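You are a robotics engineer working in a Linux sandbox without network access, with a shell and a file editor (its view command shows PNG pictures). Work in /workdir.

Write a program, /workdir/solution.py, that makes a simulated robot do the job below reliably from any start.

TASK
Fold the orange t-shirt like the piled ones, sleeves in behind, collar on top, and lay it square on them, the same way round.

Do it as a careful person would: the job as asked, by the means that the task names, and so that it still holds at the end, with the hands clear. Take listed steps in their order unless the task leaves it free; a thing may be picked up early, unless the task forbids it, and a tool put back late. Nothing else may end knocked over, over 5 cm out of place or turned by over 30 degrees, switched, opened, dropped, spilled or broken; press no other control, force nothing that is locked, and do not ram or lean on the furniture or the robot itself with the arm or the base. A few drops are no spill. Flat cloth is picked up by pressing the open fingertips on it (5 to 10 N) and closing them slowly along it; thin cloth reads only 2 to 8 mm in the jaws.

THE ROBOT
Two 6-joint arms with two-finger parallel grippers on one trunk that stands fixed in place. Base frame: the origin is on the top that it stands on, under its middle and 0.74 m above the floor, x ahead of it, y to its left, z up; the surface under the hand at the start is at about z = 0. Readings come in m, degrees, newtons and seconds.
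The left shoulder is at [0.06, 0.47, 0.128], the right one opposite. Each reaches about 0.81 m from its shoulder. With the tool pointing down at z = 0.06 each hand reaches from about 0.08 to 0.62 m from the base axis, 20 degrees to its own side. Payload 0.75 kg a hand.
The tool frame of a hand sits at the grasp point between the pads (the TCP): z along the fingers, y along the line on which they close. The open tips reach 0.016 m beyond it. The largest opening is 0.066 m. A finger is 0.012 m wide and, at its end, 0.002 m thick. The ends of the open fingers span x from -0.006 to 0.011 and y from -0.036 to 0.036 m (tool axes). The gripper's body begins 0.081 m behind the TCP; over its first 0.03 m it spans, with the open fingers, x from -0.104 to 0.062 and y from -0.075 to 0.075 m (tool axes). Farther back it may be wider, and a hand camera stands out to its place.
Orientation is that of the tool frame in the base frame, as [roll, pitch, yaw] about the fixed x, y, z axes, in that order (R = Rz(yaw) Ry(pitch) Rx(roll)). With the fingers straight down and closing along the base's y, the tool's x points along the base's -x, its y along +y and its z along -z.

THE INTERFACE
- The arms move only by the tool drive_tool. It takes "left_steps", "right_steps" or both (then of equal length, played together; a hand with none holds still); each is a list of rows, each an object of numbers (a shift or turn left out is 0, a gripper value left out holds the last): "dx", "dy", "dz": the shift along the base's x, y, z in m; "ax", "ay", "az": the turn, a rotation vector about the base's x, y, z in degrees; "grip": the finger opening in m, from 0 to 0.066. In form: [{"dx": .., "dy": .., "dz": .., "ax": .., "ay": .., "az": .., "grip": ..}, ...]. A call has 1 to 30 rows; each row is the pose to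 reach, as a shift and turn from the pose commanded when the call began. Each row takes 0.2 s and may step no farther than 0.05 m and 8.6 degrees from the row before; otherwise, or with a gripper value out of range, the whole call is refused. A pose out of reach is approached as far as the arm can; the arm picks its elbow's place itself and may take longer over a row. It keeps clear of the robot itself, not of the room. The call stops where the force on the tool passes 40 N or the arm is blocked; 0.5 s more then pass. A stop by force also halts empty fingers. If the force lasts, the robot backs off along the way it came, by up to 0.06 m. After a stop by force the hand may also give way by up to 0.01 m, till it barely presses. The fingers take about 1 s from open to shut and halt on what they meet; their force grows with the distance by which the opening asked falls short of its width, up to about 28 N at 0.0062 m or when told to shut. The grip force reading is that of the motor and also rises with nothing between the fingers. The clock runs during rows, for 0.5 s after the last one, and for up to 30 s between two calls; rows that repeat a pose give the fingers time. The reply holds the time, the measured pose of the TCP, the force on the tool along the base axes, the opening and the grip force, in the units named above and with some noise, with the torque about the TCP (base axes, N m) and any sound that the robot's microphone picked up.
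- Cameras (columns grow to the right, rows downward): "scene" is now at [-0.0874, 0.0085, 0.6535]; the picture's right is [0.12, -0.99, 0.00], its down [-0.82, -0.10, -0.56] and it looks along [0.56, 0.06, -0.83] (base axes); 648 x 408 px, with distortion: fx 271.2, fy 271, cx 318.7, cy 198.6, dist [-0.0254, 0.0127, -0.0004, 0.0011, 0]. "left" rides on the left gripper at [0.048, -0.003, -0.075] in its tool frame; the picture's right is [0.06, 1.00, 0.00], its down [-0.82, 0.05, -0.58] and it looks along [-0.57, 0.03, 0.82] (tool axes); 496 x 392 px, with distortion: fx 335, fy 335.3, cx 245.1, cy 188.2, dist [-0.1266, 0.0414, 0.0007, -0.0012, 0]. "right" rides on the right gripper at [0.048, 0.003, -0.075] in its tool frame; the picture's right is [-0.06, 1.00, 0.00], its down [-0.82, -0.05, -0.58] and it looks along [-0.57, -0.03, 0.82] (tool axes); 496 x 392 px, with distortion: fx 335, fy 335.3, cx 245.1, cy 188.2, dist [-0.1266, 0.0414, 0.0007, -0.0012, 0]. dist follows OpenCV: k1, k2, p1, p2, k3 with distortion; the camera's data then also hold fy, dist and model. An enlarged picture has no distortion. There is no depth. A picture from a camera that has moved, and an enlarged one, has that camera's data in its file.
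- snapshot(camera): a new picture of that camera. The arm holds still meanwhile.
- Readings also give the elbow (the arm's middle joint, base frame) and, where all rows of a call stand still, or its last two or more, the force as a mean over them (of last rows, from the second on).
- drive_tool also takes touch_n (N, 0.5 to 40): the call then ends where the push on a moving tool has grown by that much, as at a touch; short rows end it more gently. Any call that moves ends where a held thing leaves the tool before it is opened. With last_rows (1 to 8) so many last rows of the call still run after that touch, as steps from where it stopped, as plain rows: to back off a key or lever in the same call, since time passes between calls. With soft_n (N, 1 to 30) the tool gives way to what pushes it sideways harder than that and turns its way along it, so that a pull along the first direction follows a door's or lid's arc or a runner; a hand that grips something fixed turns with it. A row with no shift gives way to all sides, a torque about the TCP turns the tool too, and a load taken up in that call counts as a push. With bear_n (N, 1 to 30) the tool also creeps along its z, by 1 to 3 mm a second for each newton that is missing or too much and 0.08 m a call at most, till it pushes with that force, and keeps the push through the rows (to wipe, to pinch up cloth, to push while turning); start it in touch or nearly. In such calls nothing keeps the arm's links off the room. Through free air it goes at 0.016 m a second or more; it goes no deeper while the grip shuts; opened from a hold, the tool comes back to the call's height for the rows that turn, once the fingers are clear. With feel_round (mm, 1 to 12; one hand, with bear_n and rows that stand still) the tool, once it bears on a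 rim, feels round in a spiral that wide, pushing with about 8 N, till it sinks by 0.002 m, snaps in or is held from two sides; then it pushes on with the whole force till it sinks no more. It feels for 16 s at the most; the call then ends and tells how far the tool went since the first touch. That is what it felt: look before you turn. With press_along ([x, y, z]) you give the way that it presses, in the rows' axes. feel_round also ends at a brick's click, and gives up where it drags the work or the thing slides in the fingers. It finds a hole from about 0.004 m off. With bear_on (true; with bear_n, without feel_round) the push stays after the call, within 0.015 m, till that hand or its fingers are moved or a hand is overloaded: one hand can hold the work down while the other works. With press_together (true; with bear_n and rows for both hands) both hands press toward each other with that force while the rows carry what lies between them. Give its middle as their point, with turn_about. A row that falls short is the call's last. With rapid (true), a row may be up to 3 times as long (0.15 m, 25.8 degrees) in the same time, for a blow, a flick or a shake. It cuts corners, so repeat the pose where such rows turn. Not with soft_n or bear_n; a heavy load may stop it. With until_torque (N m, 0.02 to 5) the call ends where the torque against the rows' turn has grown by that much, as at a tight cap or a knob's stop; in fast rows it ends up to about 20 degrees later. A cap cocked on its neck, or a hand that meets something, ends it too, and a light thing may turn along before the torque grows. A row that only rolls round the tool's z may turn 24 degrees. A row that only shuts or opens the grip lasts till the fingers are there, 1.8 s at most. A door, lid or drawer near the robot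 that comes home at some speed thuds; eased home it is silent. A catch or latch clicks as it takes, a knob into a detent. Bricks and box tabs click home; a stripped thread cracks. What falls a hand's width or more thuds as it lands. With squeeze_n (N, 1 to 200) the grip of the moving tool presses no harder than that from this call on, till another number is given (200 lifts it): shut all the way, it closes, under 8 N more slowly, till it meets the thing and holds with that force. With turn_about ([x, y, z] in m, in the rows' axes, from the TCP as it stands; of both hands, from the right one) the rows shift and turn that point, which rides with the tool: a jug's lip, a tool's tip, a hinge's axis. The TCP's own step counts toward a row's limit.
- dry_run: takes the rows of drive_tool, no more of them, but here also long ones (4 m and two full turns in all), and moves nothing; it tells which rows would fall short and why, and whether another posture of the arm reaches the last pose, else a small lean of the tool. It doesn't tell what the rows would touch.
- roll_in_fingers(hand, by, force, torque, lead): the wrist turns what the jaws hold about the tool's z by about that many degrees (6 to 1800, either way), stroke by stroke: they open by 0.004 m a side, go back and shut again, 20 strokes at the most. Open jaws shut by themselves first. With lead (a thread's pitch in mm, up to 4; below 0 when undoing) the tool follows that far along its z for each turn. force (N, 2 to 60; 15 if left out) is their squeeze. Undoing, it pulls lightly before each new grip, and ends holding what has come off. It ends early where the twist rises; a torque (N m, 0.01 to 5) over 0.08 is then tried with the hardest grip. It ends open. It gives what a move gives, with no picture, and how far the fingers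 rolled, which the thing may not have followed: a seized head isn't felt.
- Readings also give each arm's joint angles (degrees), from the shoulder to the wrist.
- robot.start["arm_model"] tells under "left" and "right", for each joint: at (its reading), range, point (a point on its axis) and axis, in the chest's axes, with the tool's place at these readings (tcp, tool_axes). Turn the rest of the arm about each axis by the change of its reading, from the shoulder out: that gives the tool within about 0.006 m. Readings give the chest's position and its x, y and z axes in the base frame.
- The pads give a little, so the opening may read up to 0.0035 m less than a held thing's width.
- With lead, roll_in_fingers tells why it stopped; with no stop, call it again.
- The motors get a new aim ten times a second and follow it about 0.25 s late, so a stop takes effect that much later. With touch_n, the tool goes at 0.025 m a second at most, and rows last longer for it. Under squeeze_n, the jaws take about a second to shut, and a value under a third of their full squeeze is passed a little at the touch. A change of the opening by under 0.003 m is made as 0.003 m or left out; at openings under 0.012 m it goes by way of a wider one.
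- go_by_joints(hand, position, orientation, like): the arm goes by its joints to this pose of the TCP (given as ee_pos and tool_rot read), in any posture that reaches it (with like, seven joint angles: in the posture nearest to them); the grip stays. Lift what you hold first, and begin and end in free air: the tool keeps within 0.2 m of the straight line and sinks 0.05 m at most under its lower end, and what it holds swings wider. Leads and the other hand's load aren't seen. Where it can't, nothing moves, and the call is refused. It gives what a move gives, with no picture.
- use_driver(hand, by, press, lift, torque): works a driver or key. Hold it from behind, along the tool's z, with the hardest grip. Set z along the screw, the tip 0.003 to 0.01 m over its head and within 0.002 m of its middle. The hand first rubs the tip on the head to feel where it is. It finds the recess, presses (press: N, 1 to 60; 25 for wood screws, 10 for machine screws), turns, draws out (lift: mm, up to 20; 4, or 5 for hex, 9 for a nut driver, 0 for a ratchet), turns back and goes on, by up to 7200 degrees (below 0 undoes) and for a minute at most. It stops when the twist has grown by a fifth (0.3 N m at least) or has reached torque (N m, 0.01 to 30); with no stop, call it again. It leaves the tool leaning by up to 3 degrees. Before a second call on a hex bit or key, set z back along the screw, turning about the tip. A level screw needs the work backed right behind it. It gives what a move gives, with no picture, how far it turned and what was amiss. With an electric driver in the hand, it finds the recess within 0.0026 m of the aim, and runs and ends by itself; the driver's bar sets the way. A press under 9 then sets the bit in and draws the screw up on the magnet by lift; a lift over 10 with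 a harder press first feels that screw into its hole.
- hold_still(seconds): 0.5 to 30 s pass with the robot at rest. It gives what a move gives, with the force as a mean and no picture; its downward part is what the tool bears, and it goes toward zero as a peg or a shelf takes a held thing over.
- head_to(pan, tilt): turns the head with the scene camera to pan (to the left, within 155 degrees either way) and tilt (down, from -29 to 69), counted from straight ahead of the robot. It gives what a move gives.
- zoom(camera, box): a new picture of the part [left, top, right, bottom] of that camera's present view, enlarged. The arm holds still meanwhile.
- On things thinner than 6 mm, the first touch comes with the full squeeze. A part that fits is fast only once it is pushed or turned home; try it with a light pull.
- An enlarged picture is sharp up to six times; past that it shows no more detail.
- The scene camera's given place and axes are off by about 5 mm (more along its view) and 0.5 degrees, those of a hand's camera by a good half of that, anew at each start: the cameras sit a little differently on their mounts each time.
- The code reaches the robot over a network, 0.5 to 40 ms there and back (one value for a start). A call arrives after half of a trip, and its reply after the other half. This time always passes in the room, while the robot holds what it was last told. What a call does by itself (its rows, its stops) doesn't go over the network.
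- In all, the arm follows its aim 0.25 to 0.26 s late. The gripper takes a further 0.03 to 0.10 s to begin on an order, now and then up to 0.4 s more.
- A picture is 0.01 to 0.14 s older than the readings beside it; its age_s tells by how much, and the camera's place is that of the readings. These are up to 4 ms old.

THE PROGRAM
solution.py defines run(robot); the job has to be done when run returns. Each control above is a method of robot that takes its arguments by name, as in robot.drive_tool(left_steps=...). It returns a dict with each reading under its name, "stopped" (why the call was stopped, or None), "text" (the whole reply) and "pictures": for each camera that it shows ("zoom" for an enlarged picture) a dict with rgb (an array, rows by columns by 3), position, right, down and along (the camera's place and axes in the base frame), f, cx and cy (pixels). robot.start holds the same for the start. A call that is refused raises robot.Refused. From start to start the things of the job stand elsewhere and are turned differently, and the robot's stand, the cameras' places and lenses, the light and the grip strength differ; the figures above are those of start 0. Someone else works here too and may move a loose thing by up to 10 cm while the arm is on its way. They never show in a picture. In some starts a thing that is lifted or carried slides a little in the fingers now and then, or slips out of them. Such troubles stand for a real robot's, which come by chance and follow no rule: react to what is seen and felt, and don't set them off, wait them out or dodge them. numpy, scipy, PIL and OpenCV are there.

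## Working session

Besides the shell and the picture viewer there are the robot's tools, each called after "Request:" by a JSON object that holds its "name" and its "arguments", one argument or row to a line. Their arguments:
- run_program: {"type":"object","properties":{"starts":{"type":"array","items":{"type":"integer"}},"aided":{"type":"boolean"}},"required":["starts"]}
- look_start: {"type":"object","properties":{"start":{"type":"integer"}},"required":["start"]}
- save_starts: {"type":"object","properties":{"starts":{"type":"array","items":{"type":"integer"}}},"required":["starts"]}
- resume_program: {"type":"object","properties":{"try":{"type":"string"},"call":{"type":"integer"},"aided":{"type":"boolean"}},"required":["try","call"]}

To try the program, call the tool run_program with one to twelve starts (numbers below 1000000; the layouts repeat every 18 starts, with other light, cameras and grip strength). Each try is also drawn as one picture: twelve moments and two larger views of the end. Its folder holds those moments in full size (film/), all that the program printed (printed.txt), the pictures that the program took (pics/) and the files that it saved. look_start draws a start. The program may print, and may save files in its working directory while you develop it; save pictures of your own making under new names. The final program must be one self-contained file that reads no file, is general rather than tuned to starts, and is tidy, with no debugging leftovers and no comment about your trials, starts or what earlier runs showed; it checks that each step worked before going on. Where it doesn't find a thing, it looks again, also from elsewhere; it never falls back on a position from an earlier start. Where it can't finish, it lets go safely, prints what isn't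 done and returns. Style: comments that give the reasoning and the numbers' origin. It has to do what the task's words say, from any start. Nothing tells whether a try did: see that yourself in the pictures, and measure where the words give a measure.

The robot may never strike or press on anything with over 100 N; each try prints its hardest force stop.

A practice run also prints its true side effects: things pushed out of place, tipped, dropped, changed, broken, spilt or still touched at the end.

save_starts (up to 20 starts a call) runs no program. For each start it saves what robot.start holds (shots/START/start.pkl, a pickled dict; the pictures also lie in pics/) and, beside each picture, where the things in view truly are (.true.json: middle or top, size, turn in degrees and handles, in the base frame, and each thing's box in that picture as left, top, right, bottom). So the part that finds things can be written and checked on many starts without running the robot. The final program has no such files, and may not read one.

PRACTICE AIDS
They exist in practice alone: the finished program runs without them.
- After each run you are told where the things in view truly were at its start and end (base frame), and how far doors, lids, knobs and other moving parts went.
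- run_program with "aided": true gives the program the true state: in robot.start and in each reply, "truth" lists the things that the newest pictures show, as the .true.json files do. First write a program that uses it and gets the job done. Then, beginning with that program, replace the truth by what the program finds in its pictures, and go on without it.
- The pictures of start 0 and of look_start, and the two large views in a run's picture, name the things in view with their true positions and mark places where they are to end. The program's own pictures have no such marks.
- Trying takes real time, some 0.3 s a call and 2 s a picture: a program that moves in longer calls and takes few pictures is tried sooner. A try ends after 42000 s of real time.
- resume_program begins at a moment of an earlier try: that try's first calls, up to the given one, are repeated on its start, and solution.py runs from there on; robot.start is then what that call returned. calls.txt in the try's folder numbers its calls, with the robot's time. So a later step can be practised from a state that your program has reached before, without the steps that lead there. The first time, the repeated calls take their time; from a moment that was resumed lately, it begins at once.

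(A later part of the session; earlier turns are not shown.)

View /workdir/view/t.png

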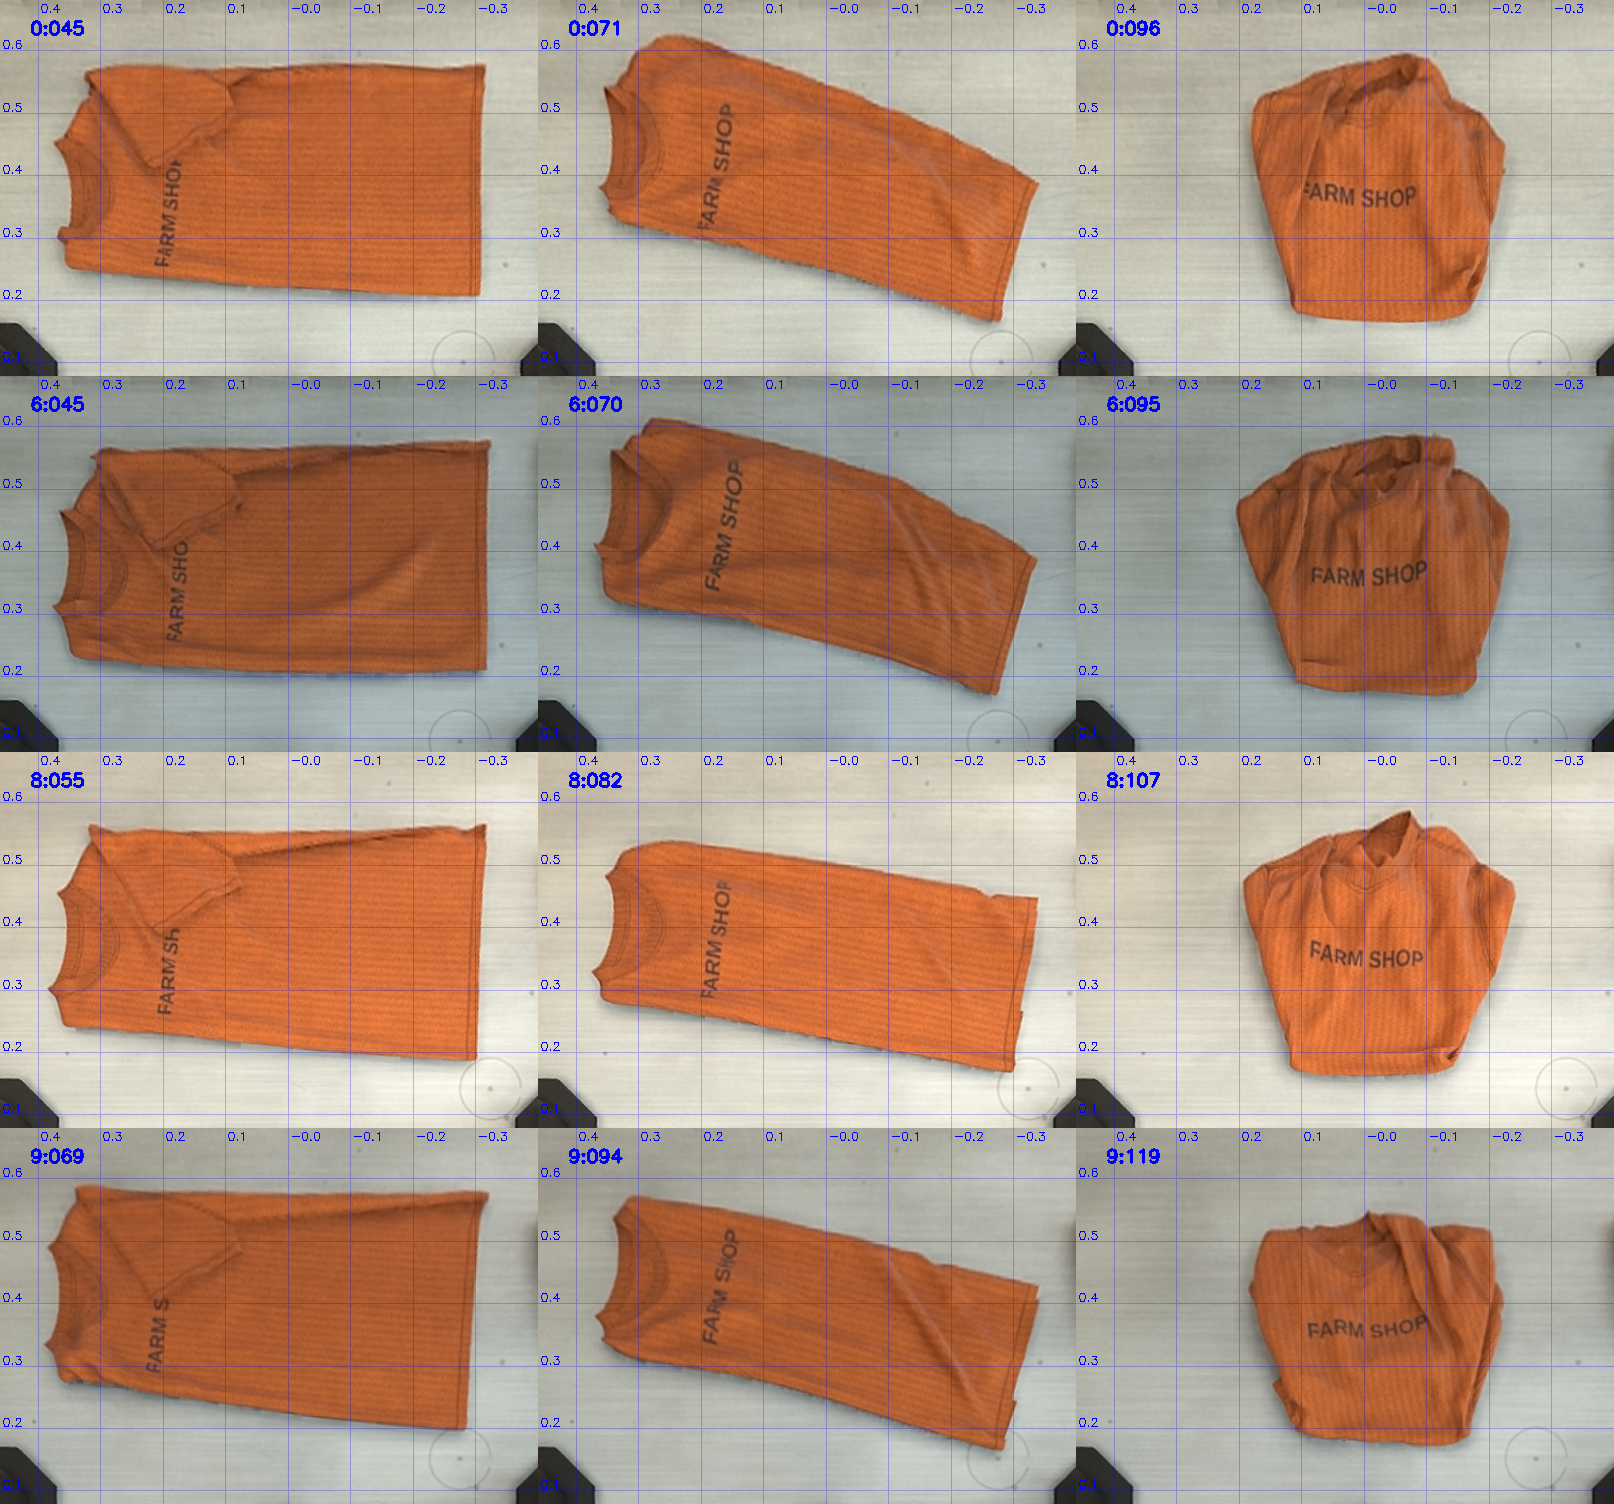

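View /workdir/view/g1.png

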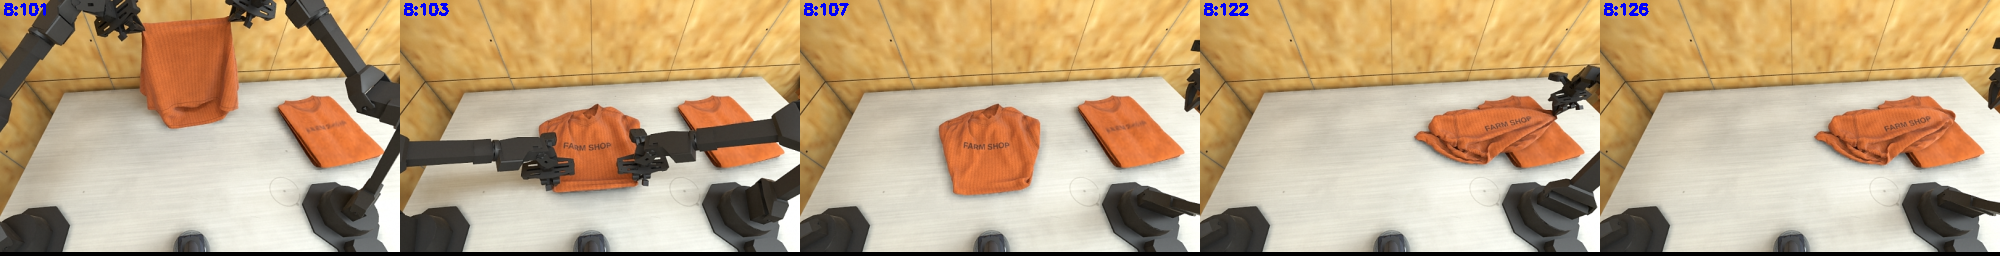

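```bash
cd /workdir; for s in 0 1 3 6 8 9 13 17; do echo == $s $(head -1 runs/007_start$s/log.txt | cut -c1-36); grep -v "joints allow" runs/007_start$s/log.txt | awk '/take_shoulder.bear/{b=$0} /take_shoulder t=/{c=$0} /pinch [0-9]/{split(b,B,"L ");split(c,C,"L "); split(c,T,"t="); print $2, "|", B[2], "|", C[2]} /first_side.carry/{if(!d){split($0,D,"L "); print "   lifted", D[2]; d=1}}' | cut -c1-120; done; python3 dev/grid.py 007 330 left 1,3,5,7,9 1,9,13,3,8,17
```

```text
== 0 {'pinch_n': 3.0, 'pinch_w': 0.032, '
3.0 | [310  32  24] Fz 4.8 w 31.9/0  | [310  32  23] Fz 3.9 w 3.2/3 
   lifted [313 149 169] Fz 0.1 w 2.0/28 
== 1 {'pinch_n': 2.0, 'pinch_w': 0.04, 'z
2.0 | [317  30  23] Fz 2.8 w 39.8/0  | [316  31  22] Fz 2.7 w 4.0/9 
1.0 | [316  31  28] Fz 0.3 w 40.0/0  | [317  29  24] Fz 1.8 w 3.7/27 
1.0 | [316  30  33] Fz 0.6 w 39.7/0  | [316  28  23] Fz 2.3 w 0.0/22 
2.0 | [316  29  24] Fz 1.6 w 40.0/0  | [316  28  22] Fz 4.7 w 4.3/27 
1.0 | [314  32  28] Fz 0.7 w 40.3/0  | [316  30  24] Fz 2.8 w 3.8/27 
== 3 {'pinch_n': 3.0, 'pinch_w': 0.025, '
3.0 | [315  24  24] Fz 5.3 w 25.5/0  | [315  26  23] Fz 5.3 w 0.0/26 
4.0 | [316  26  24] Fz 7.8 w 25.1/0  | [318  25  23] Fz 5.0 w 0.0/17 
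5.0 | [319  26  24] Fz 2.8 w 25.0/0  | [319  25  23] Fz 5.9 w 1.4/1 
   lifted [322 143 164] Fz -0.4 w 0.0/26 
== 6 {'pinch_n': 2.0, 'pinch_w': 0.03, 'z
2.0 | [313  30  26] Fz 3.0 w 30.4/0  | [313  29  24] Fz 7.8 w 1.5/32 
   lifted [315 147 165] Fz -0.4 w 1.5/33 
== 8 {'pinch_n': 4.0, 'pinch_w': 0.025, '
4.0 | [314  27  19] Fz 6.9 w 24.5/0  | [314  28  19] Fz 4.6 w 0.0/26 
5.0 | [315  27  20] Fz 3.5 w 25.0/1  | [314  29  20] Fz 3.2 w 3.1/30 
   lifted [317 143 165] Fz 0.6 w 3.1/30 
== 9 {'pinch_n': 3.0, 'pinch_w': 0.04, 'z
3.0 | [321  28  22] Fz 4.3 w 39.8/0  | [320  27  20] Fz 5.4 w 3.7/26 
2.0 | [321  28  22] Fz 1.1 w 39.7/0  | [321  27  21] Fz 4.2 w 3.8/26 
1.0 | [322  29  26] Fz -0.1 w 39.8/0  | [323  28  23] Fz 1.7 w 3.4/26 
   lifted [327 145 163] Fz -0.6 w 3.4/26 
== 13 {'pinch_n': 2.0, 'pinch_w': 0.025, '
2.0 | [313  30  24] Fz 1.5 w 25.3/0  | [312  31  21] Fz 3.4 w 0.0/26 
3.0 | [314  31  22] Fz 4.4 w 25.0/0  | [314  32  21] Fz 3.5 w 0.9/1 
4.0 | [314  30  22] Fz 2.8 w 24.8/0  | [314  32  21] Fz 5.7 w 1.5/29 
   lifted [314  50  81] Fz -0.6 w 0.0/17 stopped in row 4 (left hand): the held thing left the tool; the commanded pose 
== 17 {'pinch_n': 3.0, 'pinch_w': 0.03, 'z
3.0 | [326  27  22] Fz 4.2 w 30.4/0  | [326  27  21] Fz 4.4 w 2.7/4 
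   lifted [327 144 163] Fz 0.2 w 2.3/3 
```

View /workdir/view/g.png

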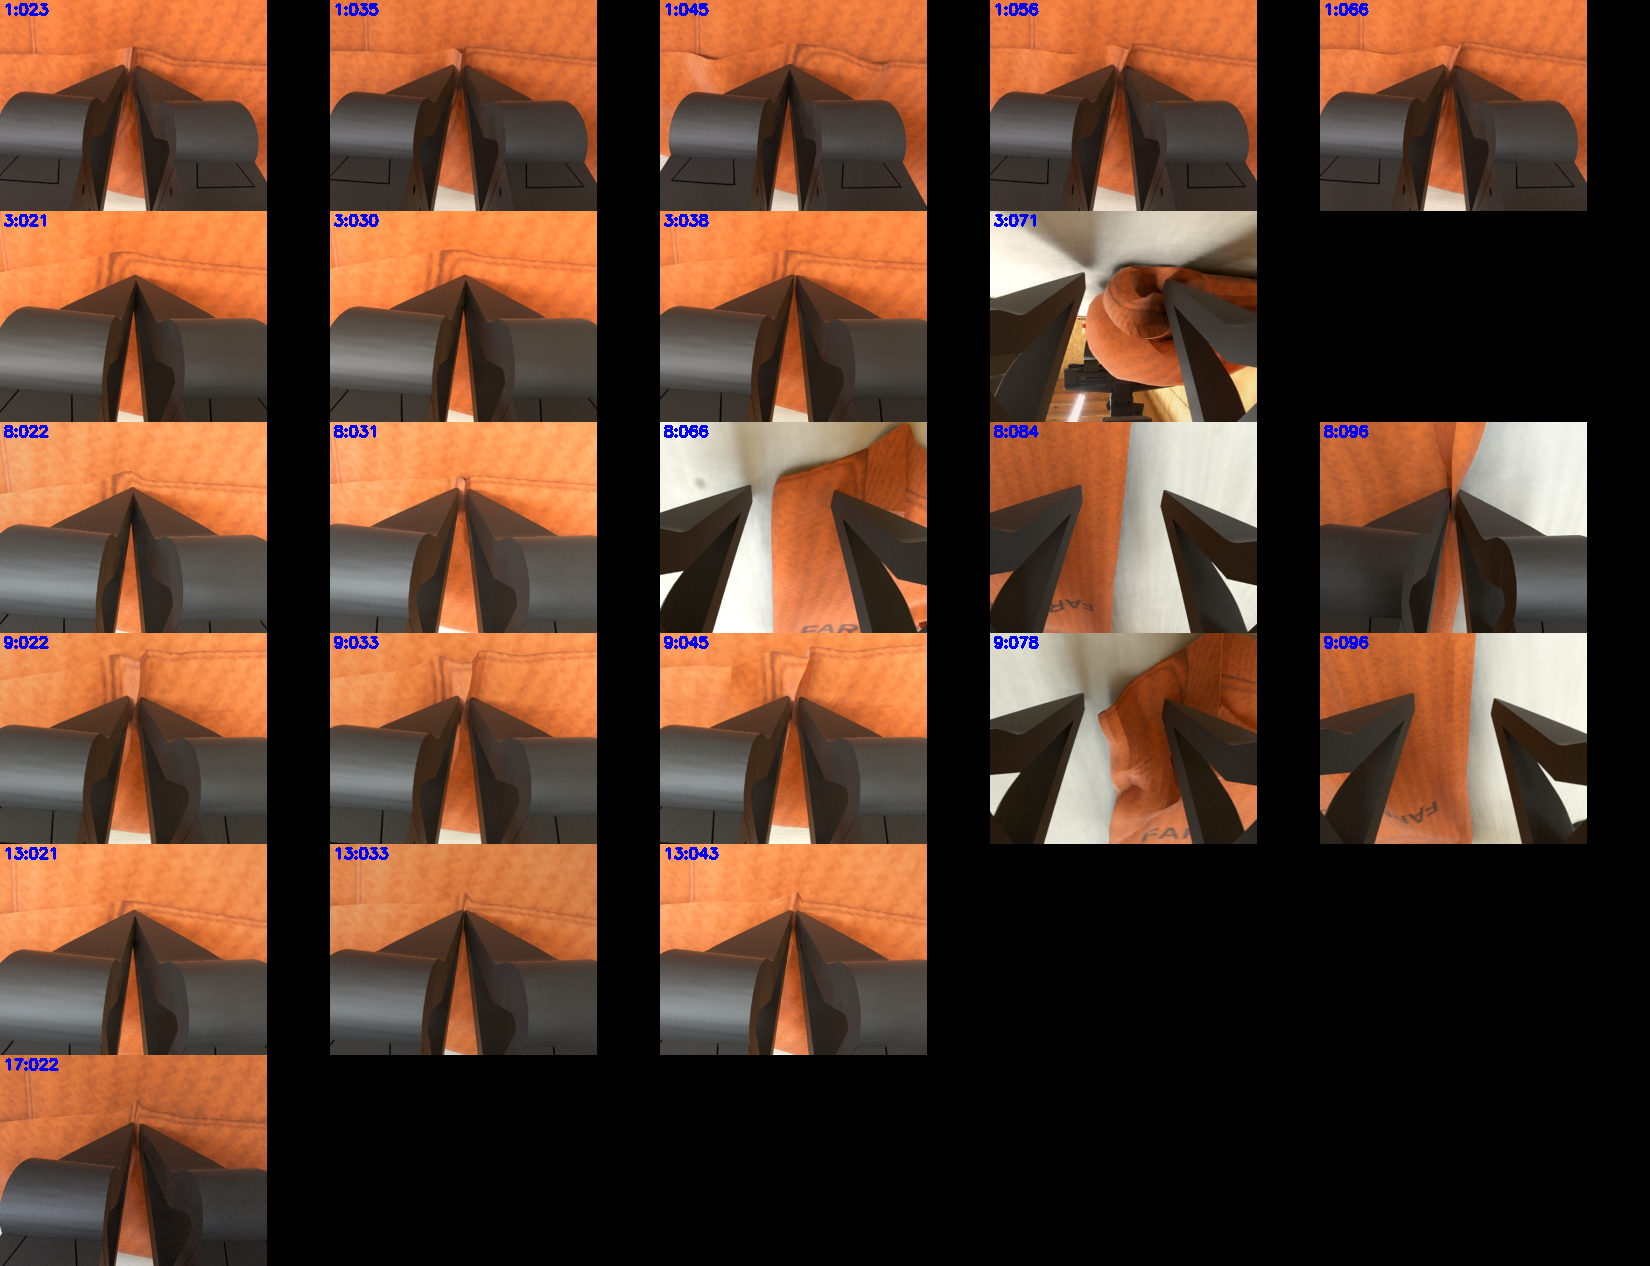

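```bash
cd /workdir; ls; ls dev runs view; cat solution.py; wc -l dev/*.py
```

```text
dev
pics
runs
shots
solution.py
start0
view
dev:
__pycache__
after.py
grid.py
lib.py
mock.py
mont.py
piles.py
rig.py
seg0.py
seg1.py
sheet.py
sol.py
t1.py
t2.py
tops.py
util.py

runs:
002_start1
003_start0
004_start0
005_start1
005_start14
005_start17
005_start6
005_start9
006_start1
006_start13
006_start14
006_start3
006_start6
006_start8
007_start0
007_start1
007_start13
007_start17
007_start3
007_start6
007_start8
007_start9

view:
a.png
b.png
g.png
g1.png
m0.png
m1.png
m2.png
s.png
s1.png
s2.png
s3.png
s4.png
t.png
import sys; sys.path.insert(0,'/workdir/dev')
import rig, sol, traceback, numpy as np
V={0:dict(),
   1:dict(pinch_n=2.0,pinch_w=0.04,transfer='B',lift=0.25),
   3:dict(pinch_n=3.0,pinch_w=0.025,deep=0.045),
   6:dict(pinch_n=2.0,pinch_w=0.03,z1=(0.385,0.38),z2=(0.30,0.28)),
   8:dict(pinch_n=4.0,pinch_w=0.025,transfer='B',lift=0.17,turn2=-10.0),
   9:dict(pinch_n=3.0,pinch_w=0.04,z1=(0.37,0.39),z2=(0.28,0.28),span1=0.61),
   13:dict(pinch_n=2.0,pinch_w=0.025,z2=(0.305,0.295),deep=0.018),
   17:dict(pinch_n=3.0,pinch_w=0.03,z1=(0.385,0.395),span1=0.61,deep=0.036)}
def run(robot):
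    sol.note=rig.log; sol.P.update(V.get(rig.start_no(),{})); rig.log(sol.P)
    spy=rig.Spy(robot); job=sol.Job(spy)
    try:
        job.park(); spy.head_to(pan=-45,tilt=42); job.picture(); spy.zoom(camera='scene',box=[190,100,450,290])
        t=spy.truth['folded work t-shirt']; rig.log(t); job.pile=sol.Frame(t['centre'],t['yaw']+90)
        spy.head_to(pan=-5,tilt=50)
        job.first_side(); job.second_side(); job.halve(); job.transfer()
        spy.head_to(pan=-45,tilt=42); job.picture(); spy.zoom(camera='scene',box=[190,100,450,290])
    except Exception:
        rig.log(traceback.format_exc()); job.picture()
   20 dev/after.py
   17 dev/grid.py
   94 dev/lib.py
   63 dev/mock.py
   11 dev/mont.py
   13 dev/piles.py
   22 dev/rig.py
   20 dev/seg0.py
   27 dev/seg1.py
   22 dev/sheet.py
  518 dev/sol.py
   18 dev/t1.py
   14 dev/t2.py
   15 dev/tops.py
   27 dev/util.py
  901 total
```

```bash
cd /workdir; cat dev/sol.py
```

```text
import cv2
import numpy as np
from scipy import ndimage, optimize
from scipy.spatial.transform import Rotation, Slerp

HANDS = ('left', 'right')
UP = np.array([0.0, 0.0, 1.0])
TIP = 0.016
WRIST = 0.2
REACH = 0.575
LINK = 0.303

P = dict(pinch_n=3.0, pinch_w=0.032, z1=(0.37, 0.38), span1=0.60, z2=(0.29, 0.28), turn2=-15.0, top=0.36, transfer='A', deep=0.026)

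LOOSE = np.array([(0.122, -0.158), (0.151, -0.142), (0.125, 0.334), (0.111, 0.421), (0.103, 0.580), (0.080, 0.584),
                  (-0.033, 0.490), (-0.019, 0.445), (-0.146, 0.432), (-0.140, -0.073), (0.055, -0.096), (0.095, -0.151)])


class Failed(Exception):
    pass


def note(*a):
    print(*a)


def unit(angle):
    return np.array([np.cos(np.radians(angle)), np.sin(np.radians(angle))])


def azimuth(v):
    return float(np.degrees(np.arctan2(v[1], v[0])))


def wrap(angle):
    return (angle + 180.0) % 360.0 - 180.0


def at(xy, z):
    return np.array([xy[0], xy[1], z])


class Frame:
    def __init__(self, origin, angle):
        self.origin, self.angle = np.array(origin[:2], float), float(angle)
        self.x, self.y = unit(angle), unit(angle + 90)

    def world(self, p):
        return self.origin + np.asarray(p, float) @ np.array([self.x, self.y])

    def local(self, p):
        return (np.asarray(p, float)[..., :2] - self.origin) @ np.array([self.x, self.y]).T

    def __repr__(self):
        return f'Frame({np.round(self.origin, 3)}, {self.angle:.1f})'


# ---------------------------------------------------------------- seeing

def project(cam, points):
    d = points - cam['position']
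    depth = d @ cam['along']
    depth = np.where(depth > 0.01, depth, np.nan)
    x, y = d @ cam['right'] / depth, d @ cam['down'] / depth
    r2 = x * x + y * y
    if 'dist' in cam:
        k1, k2, p1, p2, k3 = cam['dist']
        s = np.where(r2 < 3.0, 1 + k1 * r2 + k2 * r2 ** 2 + k3 * r2 ** 3, np.nan)
        x, y = x * s + 2 * p1 * x * y + p2 * (r2 + 2 * x * x), y * s + p1 * (r2 + 2 * y * y) + 2 * p2 * x * y
    uv = np.stack([cam['f'] * x + cam['cx'], cam.get('fy', cam['f']) * y + cam['cy']], -1)
    return np.nan_to_num(uv, nan=-100.0).astype(np.float32)


class Plan:
    def __init__(self, cam, z, low=(-0.05, -1.0), high=(0.8, 0.9), step=0.002):
        self.low, self.step = np.array(low, float), step
        x, y = np.meshgrid(np.arange(low[0], high[0], step), np.arange(low[1], high[1], step), indexing='ij')
        self.xy = np.stack([x, y], -1)
        uv = project(cam, np.stack([x, y, np.full_like(x, z)], -1))
        smooth = cv2.GaussianBlur(cam['rgb'].astype(np.float32), (0, 0), 0.8)
        self.rgb = cv2.remap(smooth, uv[..., 0], uv[..., 1], cv2.INTER_LINEAR)
        log = np.log(self.rgb + 8)
        self.orange = log[..., 0] - 1.5 * log[..., 1] + 0.5 * log[..., 2]
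        self.bright = self.rgb.max(-1) / np.percentile(smooth.max(-1), 90)
        self.seen = self.bright > 0.42
        self.cloth = self.seen & (self.orange > 0.12)

    def index(self, p):
        i = np.rint((np.asarray(p) - self.low) / self.step).astype(int)
        return tuple(np.clip(i[..., k], 0, self.seen.shape[k] - 1) for k in (0, 1))

    def blobs(self):
        labels, count = ndimage.label(ndimage.binary_opening(self.cloth, iterations=1))
        areas = np.bincount(labels.ravel()) * self.step ** 2
        return [ndimage.binary_fill_holes(labels == k) for k in range(1, count + 1) if areas[k] > 0.02]

    def rim(self, mask):
        hidden = ndimage.binary_dilation(ndimage.binary_opening(~self.seen & ~mask, iterations=3), iterations=4)
        return self.xy[mask & ~ndimage.binary_erosion(mask) & ~hidden]

    def edge(self, p, out, inside=0.04, outside=0.05, mask=None):
        mask = self.cloth if mask is None else mask
        t = np.arange(outside, -inside, -0.001)
        found = []
        for side in (-0.004, 0.0, 0.004):
            i = self.index(p + side * np.array([-out[1], out[0]]) + t[:, None] * out)
            on, bare = mask[i], self.seen[i] & ~mask[i]
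            starts = [k for k in range(8, len(t) - 5) if on[k:k + 5].all() and not on[k - 1]]
            if starts and bare[starts[0] - 8:starts[0]].sum() >= 3:
                found.append(t[starts[0]])
        return float(np.median(found)) if len(found) >= 2 else None


def outline_distance(polygon, points):
    a, b = polygon, np.roll(polygon, -1, 0)
    d = points[:, None] - a
    t = np.clip((d * (b - a)).sum(-1) / ((b - a) ** 2).sum(-1), 0, 1)
    return np.linalg.norm(d - t[..., None] * (b - a), axis=-1).min(1)


def fit_outline(polygon, rim, angles):
    rim = rim[::max(1, len(rim) // 300)]
    best = None
    for angle in angles:
        origin = (rim.max(0) + rim.min(0)) / 2 - Frame((0, 0), angle).world((polygon.max(0) + polygon.min(0)) / 2)
        fit = optimize.least_squares(lambda q: outline_distance(polygon, Frame(q, q[2] * 100).local(rim)),
                                     [*origin, angle / 100], loss='soft_l1', f_scale=0.004, max_nfev=40)
        if best is None or fit.cost < best.cost:
            best = fit
    return Frame(best.x, wrap(best.x[2] * 100)), float(np.mean(best.fun < 0.012))


def fit_line(t, value):
    keep = np.ones(len(t), bool)
    for _ in range(4):
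        line = np.polyfit(t[keep], value[keep], 1)
        error = np.abs(np.polyval(line, t) - value)
        keep = error <= max(0.004, np.percentile(error, 70))
    return line


class Shape:
    """A flat shirt; its frame's y points to the collar."""

    def __init__(self, plan, mask, collar_about):
        self.plan, self.mask = plan, mask
        self.points = plan.xy[mask]
        box = cv2.minAreaRect((self.points * 1000).astype(np.float32))
        angle = collar_about - 90 + ((box[2] - collar_about + 45) % 90 - 45)
        self.frame = Frame(self.points.mean(0), angle)
        for _ in range(2):
            self.measure()
            self.frame = Frame(self.frame.origin, self.frame.angle - np.degrees(np.arctan((self.low[0] + self.high[0]) / 2)))
        self.measure()

    def profile(self, axis):
        q = self.frame.local(self.points)
        cell = np.rint(q[:, axis] / 0.004).astype(int)
        cells = np.unique(cell)
        return cells * 0.004, ndimage.minimum(q[:, 1 - axis], cell, cells), ndimage.maximum(q[:, 1 - axis], cell, cells)

    def measure(self):
        y, low, high = self.profile(1)
        body = (y > y[0] + 0.04) & (y < y[-1] - 0.08)
        self.low, self.high = fit_line(y[body], low[body]), fit_line(y[body], high[body])
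        x, foot, head = self.profile(0)
        self.foot = float(np.median(foot))
        self.area = len(self.points) * self.plan.step ** 2
        # collar tips
        gap = int(round(0.154 / 0.004))
        peak = ndimage.maximum_filter1d(head, 5)
        if len(x) <= gap + 2:
            raise Failed('no collar')
        score = [peak[k] + peak[k + gap] - np.median(head[k + 8:k + gap - 8]) for k in range(len(x) - gap)]
        k = int(np.argmax(ndimage.uniform_filter1d(np.array(score), 5, mode='nearest')))
        self.collar = np.array([(x[k] + x[k + gap]) / 2, (peak[k] + peak[k + gap]) / 2])
        self.notch = float(self.collar[1] - np.median(head[k + 8:k + gap - 8]))
        self.length = self.collar[1] - self.foot

    def side(self, sign, y):
        return float(np.polyval(self.high if sign > 0 else self.low, y))

    def width(self, y):
        return self.side(1, y) - self.side(-1, y)

    def outward(self, sign):
        slope = (self.high if sign > 0 else self.low)[0]
        return sign * unit(self.frame.angle - np.degrees(np.arctan(slope)))

    def edge_point(self, sign, y):
        p = self.frame.world((self.side(sign, y), y))
        out = self.outward(sign)
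        return p + (self.plan.edge(p, out, mask=self.mask) or 0.0) * out

    def end(self, sign, head):
        y = self.collar[1] - 0.03 if head else self.foot
        along = self.frame.y if head else -self.frame.y
        p = self.edge_point(sign, y - 0.03 if head else y + 0.03) - 0.024 * self.outward(sign)
        return self.frame.local(p + (self.plan.edge(p, along, 0.04, 0.1, self.mask) or 0.03) * along)[1]

    def __repr__(self):
        c = self.collar
        return (f'Shape {self.frame} length {self.length:.3f} widths {self.width(c[1] - 0.06):.3f} {self.width(self.foot + 0.02):.3f} '
                f'collar->low {c[0] - self.side(-1, c[1] - 0.06):.3f} ->high {self.side(1, c[1] - 0.06) - c[0]:.3f} notch {self.notch:.3f} area {self.area:.3f}')


# ---------------------------------------------------------------- moving

def pointing(yaw, tilt=0.0, toward=0.0):
    down = Rotation.from_euler('z', yaw, degrees=True) * Rotation.from_euler('y', 180, degrees=True)
    return Rotation.from_rotvec(np.radians(tilt) * at(unit(toward - 90), 0)) * down


class Arms:
    def __init__(self, robot):
        self.robot, self.last = robot, robot.start
        chest = np.array(robot.start['chest position'])
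        self.shoulder = {h: chest + robot.start['arm_model'][h]['point'][1] for h in HANDS}

    def pos(self, hand):
        return np.array(self.last[hand + '_ee_pos'], float)

    def rot(self, hand):
        return Rotation.from_euler('xyz', self.last[hand + '_tool_rot'], degrees=True)

    def width(self, hand):
        return self.last[hand + '_width']

    def push(self, hand):
        return self.last[hand + '_wrist_force'][2]

    def tip(self, hand):
        return self.pos(hand) + self.rot(hand).apply(TIP * UP)

    def strain(self, hand, tip, rot):
        along = rot.apply(UP)
        wrist = tip - (WRIST + TIP) * along - self.shoulder[hand]
        far = np.linalg.norm(wrist)
        slope = np.arctan2(wrist[2], np.hypot(*wrist[:2])) - np.arccos(min(1.0, far / (2 * LINK)))
        forearm = at(np.cos(slope) * unit(azimuth(wrist)), np.sin(slope))
        bend = np.degrees(np.arccos(np.clip(forearm @ along, -1, 1)))
        return max(0.0, far - REACH) * 1000 + max(0.0, bend - 116) + max(0.0, 22 - bend)

    def pose(self, hand, tip, yaw, toward=None, tilt=0.0, most=100):
        if toward is None:
            toward = azimuth(tip - self.shoulder[hand])
        lean = min(range(-30, most + 1, 2), key=lambda a: 5 * self.strain(hand, tip, pointing(yaw, a, toward)) + abs(a - tilt))
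        rot = pointing(yaw, lean, toward)
        return tip - rot.apply(TIP * UP), rot

    def touching(self, hand, xy, yaw):
        radial = azimuth(xy - self.shoulder[hand][:2])
        toward = yaw if abs(wrap(radial - yaw)) < 90 else yaw + 180
        rot = self.pose(hand, at(xy, 0.04), yaw, toward, most=52)[1]
        if self.strain(hand, at(xy, 0.04), rot) > 15:
            raise Failed('out of reach')
        return rot

    def drive(self, rows, **options):
        self.last = self.robot.drive_tool(**{h + '_steps': r for h, r in rows.items()}, **options)
        return self.last['stopped']

    def still(self, hands, rows, **options):
        return self.drive({h: rows for h in hands}, **options)

    def follow(self, path, speed=0.2, grip=None, **options):
        hands = list(path[0])
        now = {h: (self.pos(h), self.rot(h)) for h in hands}
        poses = [now]
        for stop in path:
            stop = {h: (stop[h][0], now[h][1] if stop[h][1] is None else stop[h][1]) for h in hands}
            count = max(max(np.linalg.norm(stop[h][0] - now[h][0]) / (0.2 * speed),
                            np.degrees((stop[h][1] * now[h][1].inv()).magnitude()) / 8.0) for h in hands)
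            turn = {h: Slerp([0, 1], Rotation.concatenate([now[h][1], stop[h][1]])) for h in hands}
            for f in np.linspace(0, 1, max(1, int(np.ceil(count))) + 1)[1:]:
                poses.append({h: (now[h][0] + f * (stop[h][0] - now[h][0]), turn[h](f)) for h in hands})
            now = stop
        for first in range(0, len(poses) - 1, 30):
            rows = {h: [] for h in hands}
            for h in hands:
                p0, r0 = poses[first][h]
                for pose in poses[first + 1:first + 31]:
                    values = (*(pose[h][0] - p0), *(pose[h][1] * r0.inv()).as_rotvec(degrees=True))
                    rows[h].append(dict(zip(('dx', 'dy', 'dz', 'ax', 'ay', 'az'), map(float, values))))
                    if grip is not None:
                        rows[h][-1]['grip'] = grip
            if self.drive(rows, **options):
                return self.last['stopped']
        return None

    def shifted(self, hands, shift):
        return {h: (self.pos(h) + shift, None) for h in hands}


# ---------------------------------------------------------------- the job

class Grip:
    def __init__(self, point, out, end=None, margin=0.018, deep=0.026):
        self.point, self.out, self.end, self.margin, self.deep = np.array(point), out, end, margin, deep


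class Job:
    def __init__(self, robot):
        self.robot, self.arms = robot, Arms(robot)
        self.pile = None
        self.middle = 0.0

    def picture(self, camera='scene'):
        return self.robot.snapshot(camera=camera)['pictures'][camera]

    def park(self, hands=HANDS):
        arms = self.arms
        rise = {h: (at(arms.pos(h), max(arms.pos(h)[2], 0.12)), None) for h in hands}
        away = {}
        for h in hands:
            side = 1 if h == 'left' else -1
            away[h] = (np.array([0.24, side * 0.56, 0.3]), pointing(0))
        arms.follow([rise, away], speed=0.24)

    def shirt(self, z=0.006):
        plan = Plan(self.picture(), z)
        blobs = [b for b in plan.blobs() if np.linalg.norm(plan.xy[b].mean(0) - self.pile.origin) > 0.2]
        if not blobs:
            raise Failed('no shirt')
        return plan, max(blobs, key=np.sum)

    def loose_shirt(self):
        plan, mask = self.shirt()
        frame, share = fit_outline(LOOSE, plan.rim(mask), range(-60, 61, 30))
        note('loose', frame, share)
        if share < 0.7:
            raise Failed('loose shirt not recognised')
        return frame

    def shape(self, collar_about, z=0.006):
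        shape = Shape(*self.shirt(z), collar_about)
        note(shape)
        return shape

    def tcp(self, xy, z, rot):
        return at(xy, z) - rot.apply(TIP * UP), rot

    def bear(self, hands, force, rows=5):
        arms = self.arms
        for _ in range(4):
            arms.still(hands, [{}] * rows, bear_n=force, press_along=[0, 0, -1])
            if all(0.5 * force < arms.push(h) < force + 4 for h in hands):
                return
            rows = 3

    def slide(self, now, goal, spots):
        arms = self.arms
        turn = wrap(goal.angle - now.angle)
        between = lambda f: Frame(now.origin + f * (goal.origin - now.origin), now.angle + f * turn)
        rot = {h: arms.touching(h, now.world(spots[h]), now.angle) for h in spots}
        arms.follow([{h: self.tcp(now.world(spots[h]), 0.055, rot[h]) for h in spots}], speed=0.24, grip=0.02)
        arms.follow([{h: self.tcp(now.world(spots[h]), 0.012, rot[h]) for h in spots}])
        self.bear(spots, 3)
        height = {h: arms.tip(h)[2] for h in spots}
        path = [{h: self.tcp(between(f).world(spots[h]), height[h], arms.touching(h, between(f).world(spots[h]), between(f).angle)) for h in spots}
                for f in (0.25, 0.5, 0.75, 1)]
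        arms.follow(path, speed=0.15, bear_n=3, press_along=[0, 0, -1])

    def aim(self, hand, grip, floor):
        plan = Plan(self.picture(hand), floor + 0.006, grip.point - 0.1, grip.point + 0.1, 0.001)
        point = grip.point
        back = 0.0 if grip.end is None else 0.012 * grip.end
        across = plan.edge(point - back, grip.out, 0.035, 0.04)
        if across is not None:
            point = point + across * grip.out
        along = None
        if grip.end is not None:
            along = plan.edge(point - (grip.deep - 0.008) * grip.out, grip.end, 0.02, 0.06)
            if along is not None:
                point = point + (along - grip.margin) * grip.end
        note('  aim', hand, across, along)
        return point

    def grasp(self, grips, yaws, floor=0.0):
        arms = self.arms
        gap = 0.018
        opening = max(g.deep for g in grips.values()) + gap
        spot = lambda h, p: p + (opening / 2 - grips[h].deep) * grips[h].out
        rot = {h: arms.touching(h, spot(h, g.point), yaws[h]) for h, g in grips.items()}
        view = {h: spot(h, g.point) - 0.02 * unit(yaws[h]) for h, g in grips.items()}
        arms.follow([{h: self.tcp(view[h], floor + 0.08, rot[h]) for h in grips},
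                     {h: self.tcp(view[h], floor + 0.04, rot[h]) for h in grips}], speed=0.24, grip=opening)
        points = {h: self.aim(h, g, floor) for h, g in grips.items()}
        arms.follow([{h: self.tcp(spot(h, points[h]), floor + 0.03, rot[h]) for h in grips}], speed=0.1)
        arms.follow([{h: self.tcp(spot(h, points[h]), floor + 0.008, rot[h]) for h in grips}], speed=0.1)
        self.bear(grips, 5, 4)
        for h in grips:
            self.picture(h)
        arms.still(grips, [{'grip': 0.0}], bear_n=5, press_along=[0, 0, -1])
        for h in grips:
            self.picture(h)
        if any(arms.width(h) < 0.0008 for h in grips):
            raise Failed('missed')

    def carry(self, path, speed=0.2):
        if self.arms.follow(path, speed=speed):
            raise Failed(self.arms.last['stopped'])
        self.picture()

    def release(self, hands):
        arms = self.arms
        arms.still(hands, [{'grip': 0.035}])
        arms.follow([{h: (arms.pos(h) - arms.rot(h).apply(0.05 * UP) + 0.02 * UP, None) for h in hands}])

    def take_shoulder(self, loose):
        arms = self.arms
        spot = loose.world((0.008, 0.023))
        rot = arms.touching('left', spot, loose.angle + 19)
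        force = P['pinch_n']
        arms.follow([{'left': self.tcp(spot, 0.05, rot)}], speed=0.24, grip=P['pinch_w'])
        for _ in range(5):
            arms.follow([{'left': self.tcp(spot, 0.013, rot)}], speed=0.1)
            self.bear(['left'], force, 6)
            self.picture('left')
            arms.still(['left'], [{'grip': 0.0}], bear_n=force, press_along=[0, 0, -1])
            self.picture('left')
            note('  pinch', force, arms.width('left'))
            if 0.001 < arms.width('left') < 0.0035:
                return
            force = force + 1 if arms.width('left') < 0.001 else max(1.0, force - 1)
            arms.still(['left'], [{'grip': P['pinch_w']}])
            arms.follow([arms.shifted(['left'], 0.02 * UP)])
        raise Failed('shoulder')

    def hung(self, frame, span, x, heights, yaws, tilt=0.0, square=True):
        return {h: self.arms.pose(h, at(frame.world((x, side * span / 2)), z), yaws[h], frame.angle if square else None, tilt)
                for h, side, z in zip(HANDS, (1, -1), np.broadcast_to(heights, 2))}

    def first_side(self):
        arms = self.arms
        loose = self.loose_shirt()
        goal = Frame((0.30, 0.02), -19)
        self.slide(loose, goal, {'left': (0.037, 0.38), 'right': (0.035, 0.019)})
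        self.park()
        loose = self.loose_shirt()
        self.take_shoulder(loose)
        self.carry([arms.shifted(['left'], 0.06 * UP), {'left': (arms.pos('left') + [0, 0.12, 0.15], pointing(loose.angle - 21))}])
        out = unit(loose.angle - 96)
        self.grasp({'right': Grip(loose.world((0.045, -0.094)), out, unit(loose.angle - 6))}, {'right': loose.angle - 6})
        frame, yaws, span = Frame((0, self.middle), 0), dict.fromkeys(HANDS, -90), P['span1']
        z = np.array(P['z1'])
        hung = lambda x, h, s=span: self.hung(frame, s, x, h, yaws)
        self.carry([arms.shifted(HANDS, 0.05 * UP), hung(0.33, (0.25, 0.29), 0.5), hung(0.38, (0.38, 0.41)), hung(0.42, z + 0.15), hung(0.43, z + 0.22)])
        self.carry([hung(0.40, z + 0.18), hung(0.19, z - 0.008)])
        self.carry([hung(0.23, z - 0.06), hung(0.52, (0.045, 0.055)), hung(0.565, 0.014)])
        self.release(HANDS)
        self.park()

    def second_side(self):
        arms = self.arms
        shape = self.shape(90)
        out = shape.outward(-1)
        along = unit(azimuth(out) - 90)
        grips = {'left': Grip(shape.edge_point(-1, shape.end(-1, True) - 0.018), out, along),
                 'right': Grip(shape.edge_point(-1, shape.end(-1, False) + 0.018), out, -along)}
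        self.grasp(grips, {'left': azimuth(-along), 'right': azimuth(along)})
        span = np.linalg.norm(arms.tip('left') - arms.tip('right'))
        centre = (arms.tip('left') + arms.tip('right')) / 2
        start = Frame(centre, azimuth(-out))
        frame = Frame((0.37, self.middle), P['turn2'])
        yaws = lambda f: {'left': f.angle - 90, 'right': f.angle + 90}
        z = np.array(P['z2'])
        hung = lambda x, h, tilt=0.0: self.hung(frame, span, x, h, yaws(frame), tilt)
        self.carry([self.hung(start, span, 0.01, 0.08, yaws(start)), self.hung(start, span, 0.12, 0.3, yaws(start)), hung(-0.03, 0.45), hung(-0.05, z + 0.255)])
        self.carry([hung(-0.045, z + 0.21), hung(0.16, z - 0.008)])
        self.carry([hung(0.12, z - 0.06), hung(-0.09, 0.045, 10), hung(-0.125, 0.012, 16)])
        self.release(HANDS)
        self.park()

    def halve(self):
        arms = self.arms
        shape = self.shape(90 + P['turn2'])
        y = shape.collar[1] - P['top']
        grips = {'left': Grip(shape.edge_point(-1, y), shape.outward(-1)), 'right': Grip(shape.edge_point(1, y), shape.outward(1))}
        angle = shape.frame.angle + 90
        self.grasp(grips, dict.fromkeys(HANDS, angle))
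        span = np.linalg.norm(arms.tip('left') - arms.tip('right'))
        start = Frame((arms.tip('left') + arms.tip('right')) / 2, angle)
        end = Frame((0, self.middle - 0.03), 0)
        hung = lambda f, x, z: self.hung(f, span, x, z, dict.fromkeys(HANDS, f.angle), square=False)
        part = lambda f: Frame(start.origin + f * (end.world((0.5, 0)) - start.origin), (1 - f) * angle)
        self.carry([arms.shifted(HANDS, 0.08 * UP), hung(start, 0, 0.22), hung(part(0.3), 0, 0.34)])
        self.carry([hung(part(0.65), 0, 0.385), hung(end, 0.55, 0.385)])
        self.carry([hung(end, 0.54, 0.35), hung(end, 0.24, 0.055), hung(end, 0.195, 0.016)])
        self.release(HANDS)
        self.park()

    def transfer(self):
        arms, pile = self.arms, self.pile
        shape = self.shape(0, 0.01)
        mid = (shape.side(1, shape.foot + 0.05) + shape.side(-1, shape.foot + 0.05)) / 2
        angle = shape.frame.angle + 90
        if P['transfer'] == 'A':
            deep = P['deep']
            self.grasp({'right': Grip(shape.frame.world((mid, shape.foot)), -shape.frame.y, deep=deep)}, {'right': angle + 90})
            start = Frame(arms.tip('right'), angle)
            pose = lambda f, x, z, tilt=0.0: {'right': arms.pose('right', at(f.world((x, 0)), z), f.angle + 90, f.angle, tilt)}
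            between = Frame((0.45, -0.3), (angle + pile.angle) / 2)
            self.carry([pose(start, 0.02, 0.1), pose(start, 0.16, 0.33), pose(start, 0.2, 0.42)])
            self.carry([pose(between, 0, 0.44), pose(pile, 0.2, 0.43)])
            self.carry([pose(pile, 0.2, 0.385), pose(pile, 0.0, 0.205)])
            self.carry([pose(pile, -0.12, 0.09, 0), pose(pile, -0.165, 0.056, 6)])
        else:
            self.grasp({'right': Grip(shape.edge_point(1, shape.foot + shape.length * 0.5), shape.outward(1))}, {'right': angle})
            start = Frame(arms.tip('right'), angle)
            pose = lambda f, y, z, tilt=0.0: {'right': arms.pose('right', at(f.world((0, y)), z), f.angle)}
            h = P['lift']
            self.carry([pose(start, -0.02, 0.1), pose(start, -0.06, h), pose(pile, 0.2, h)])
            self.carry([pose(pile, -0.05, h)])
            self.carry([pose(pile, -0.105, 0.09), pose(pile, -0.125, 0.054)])
        self.release(['right'])
        self.park(['right'])
        self.picture()
```

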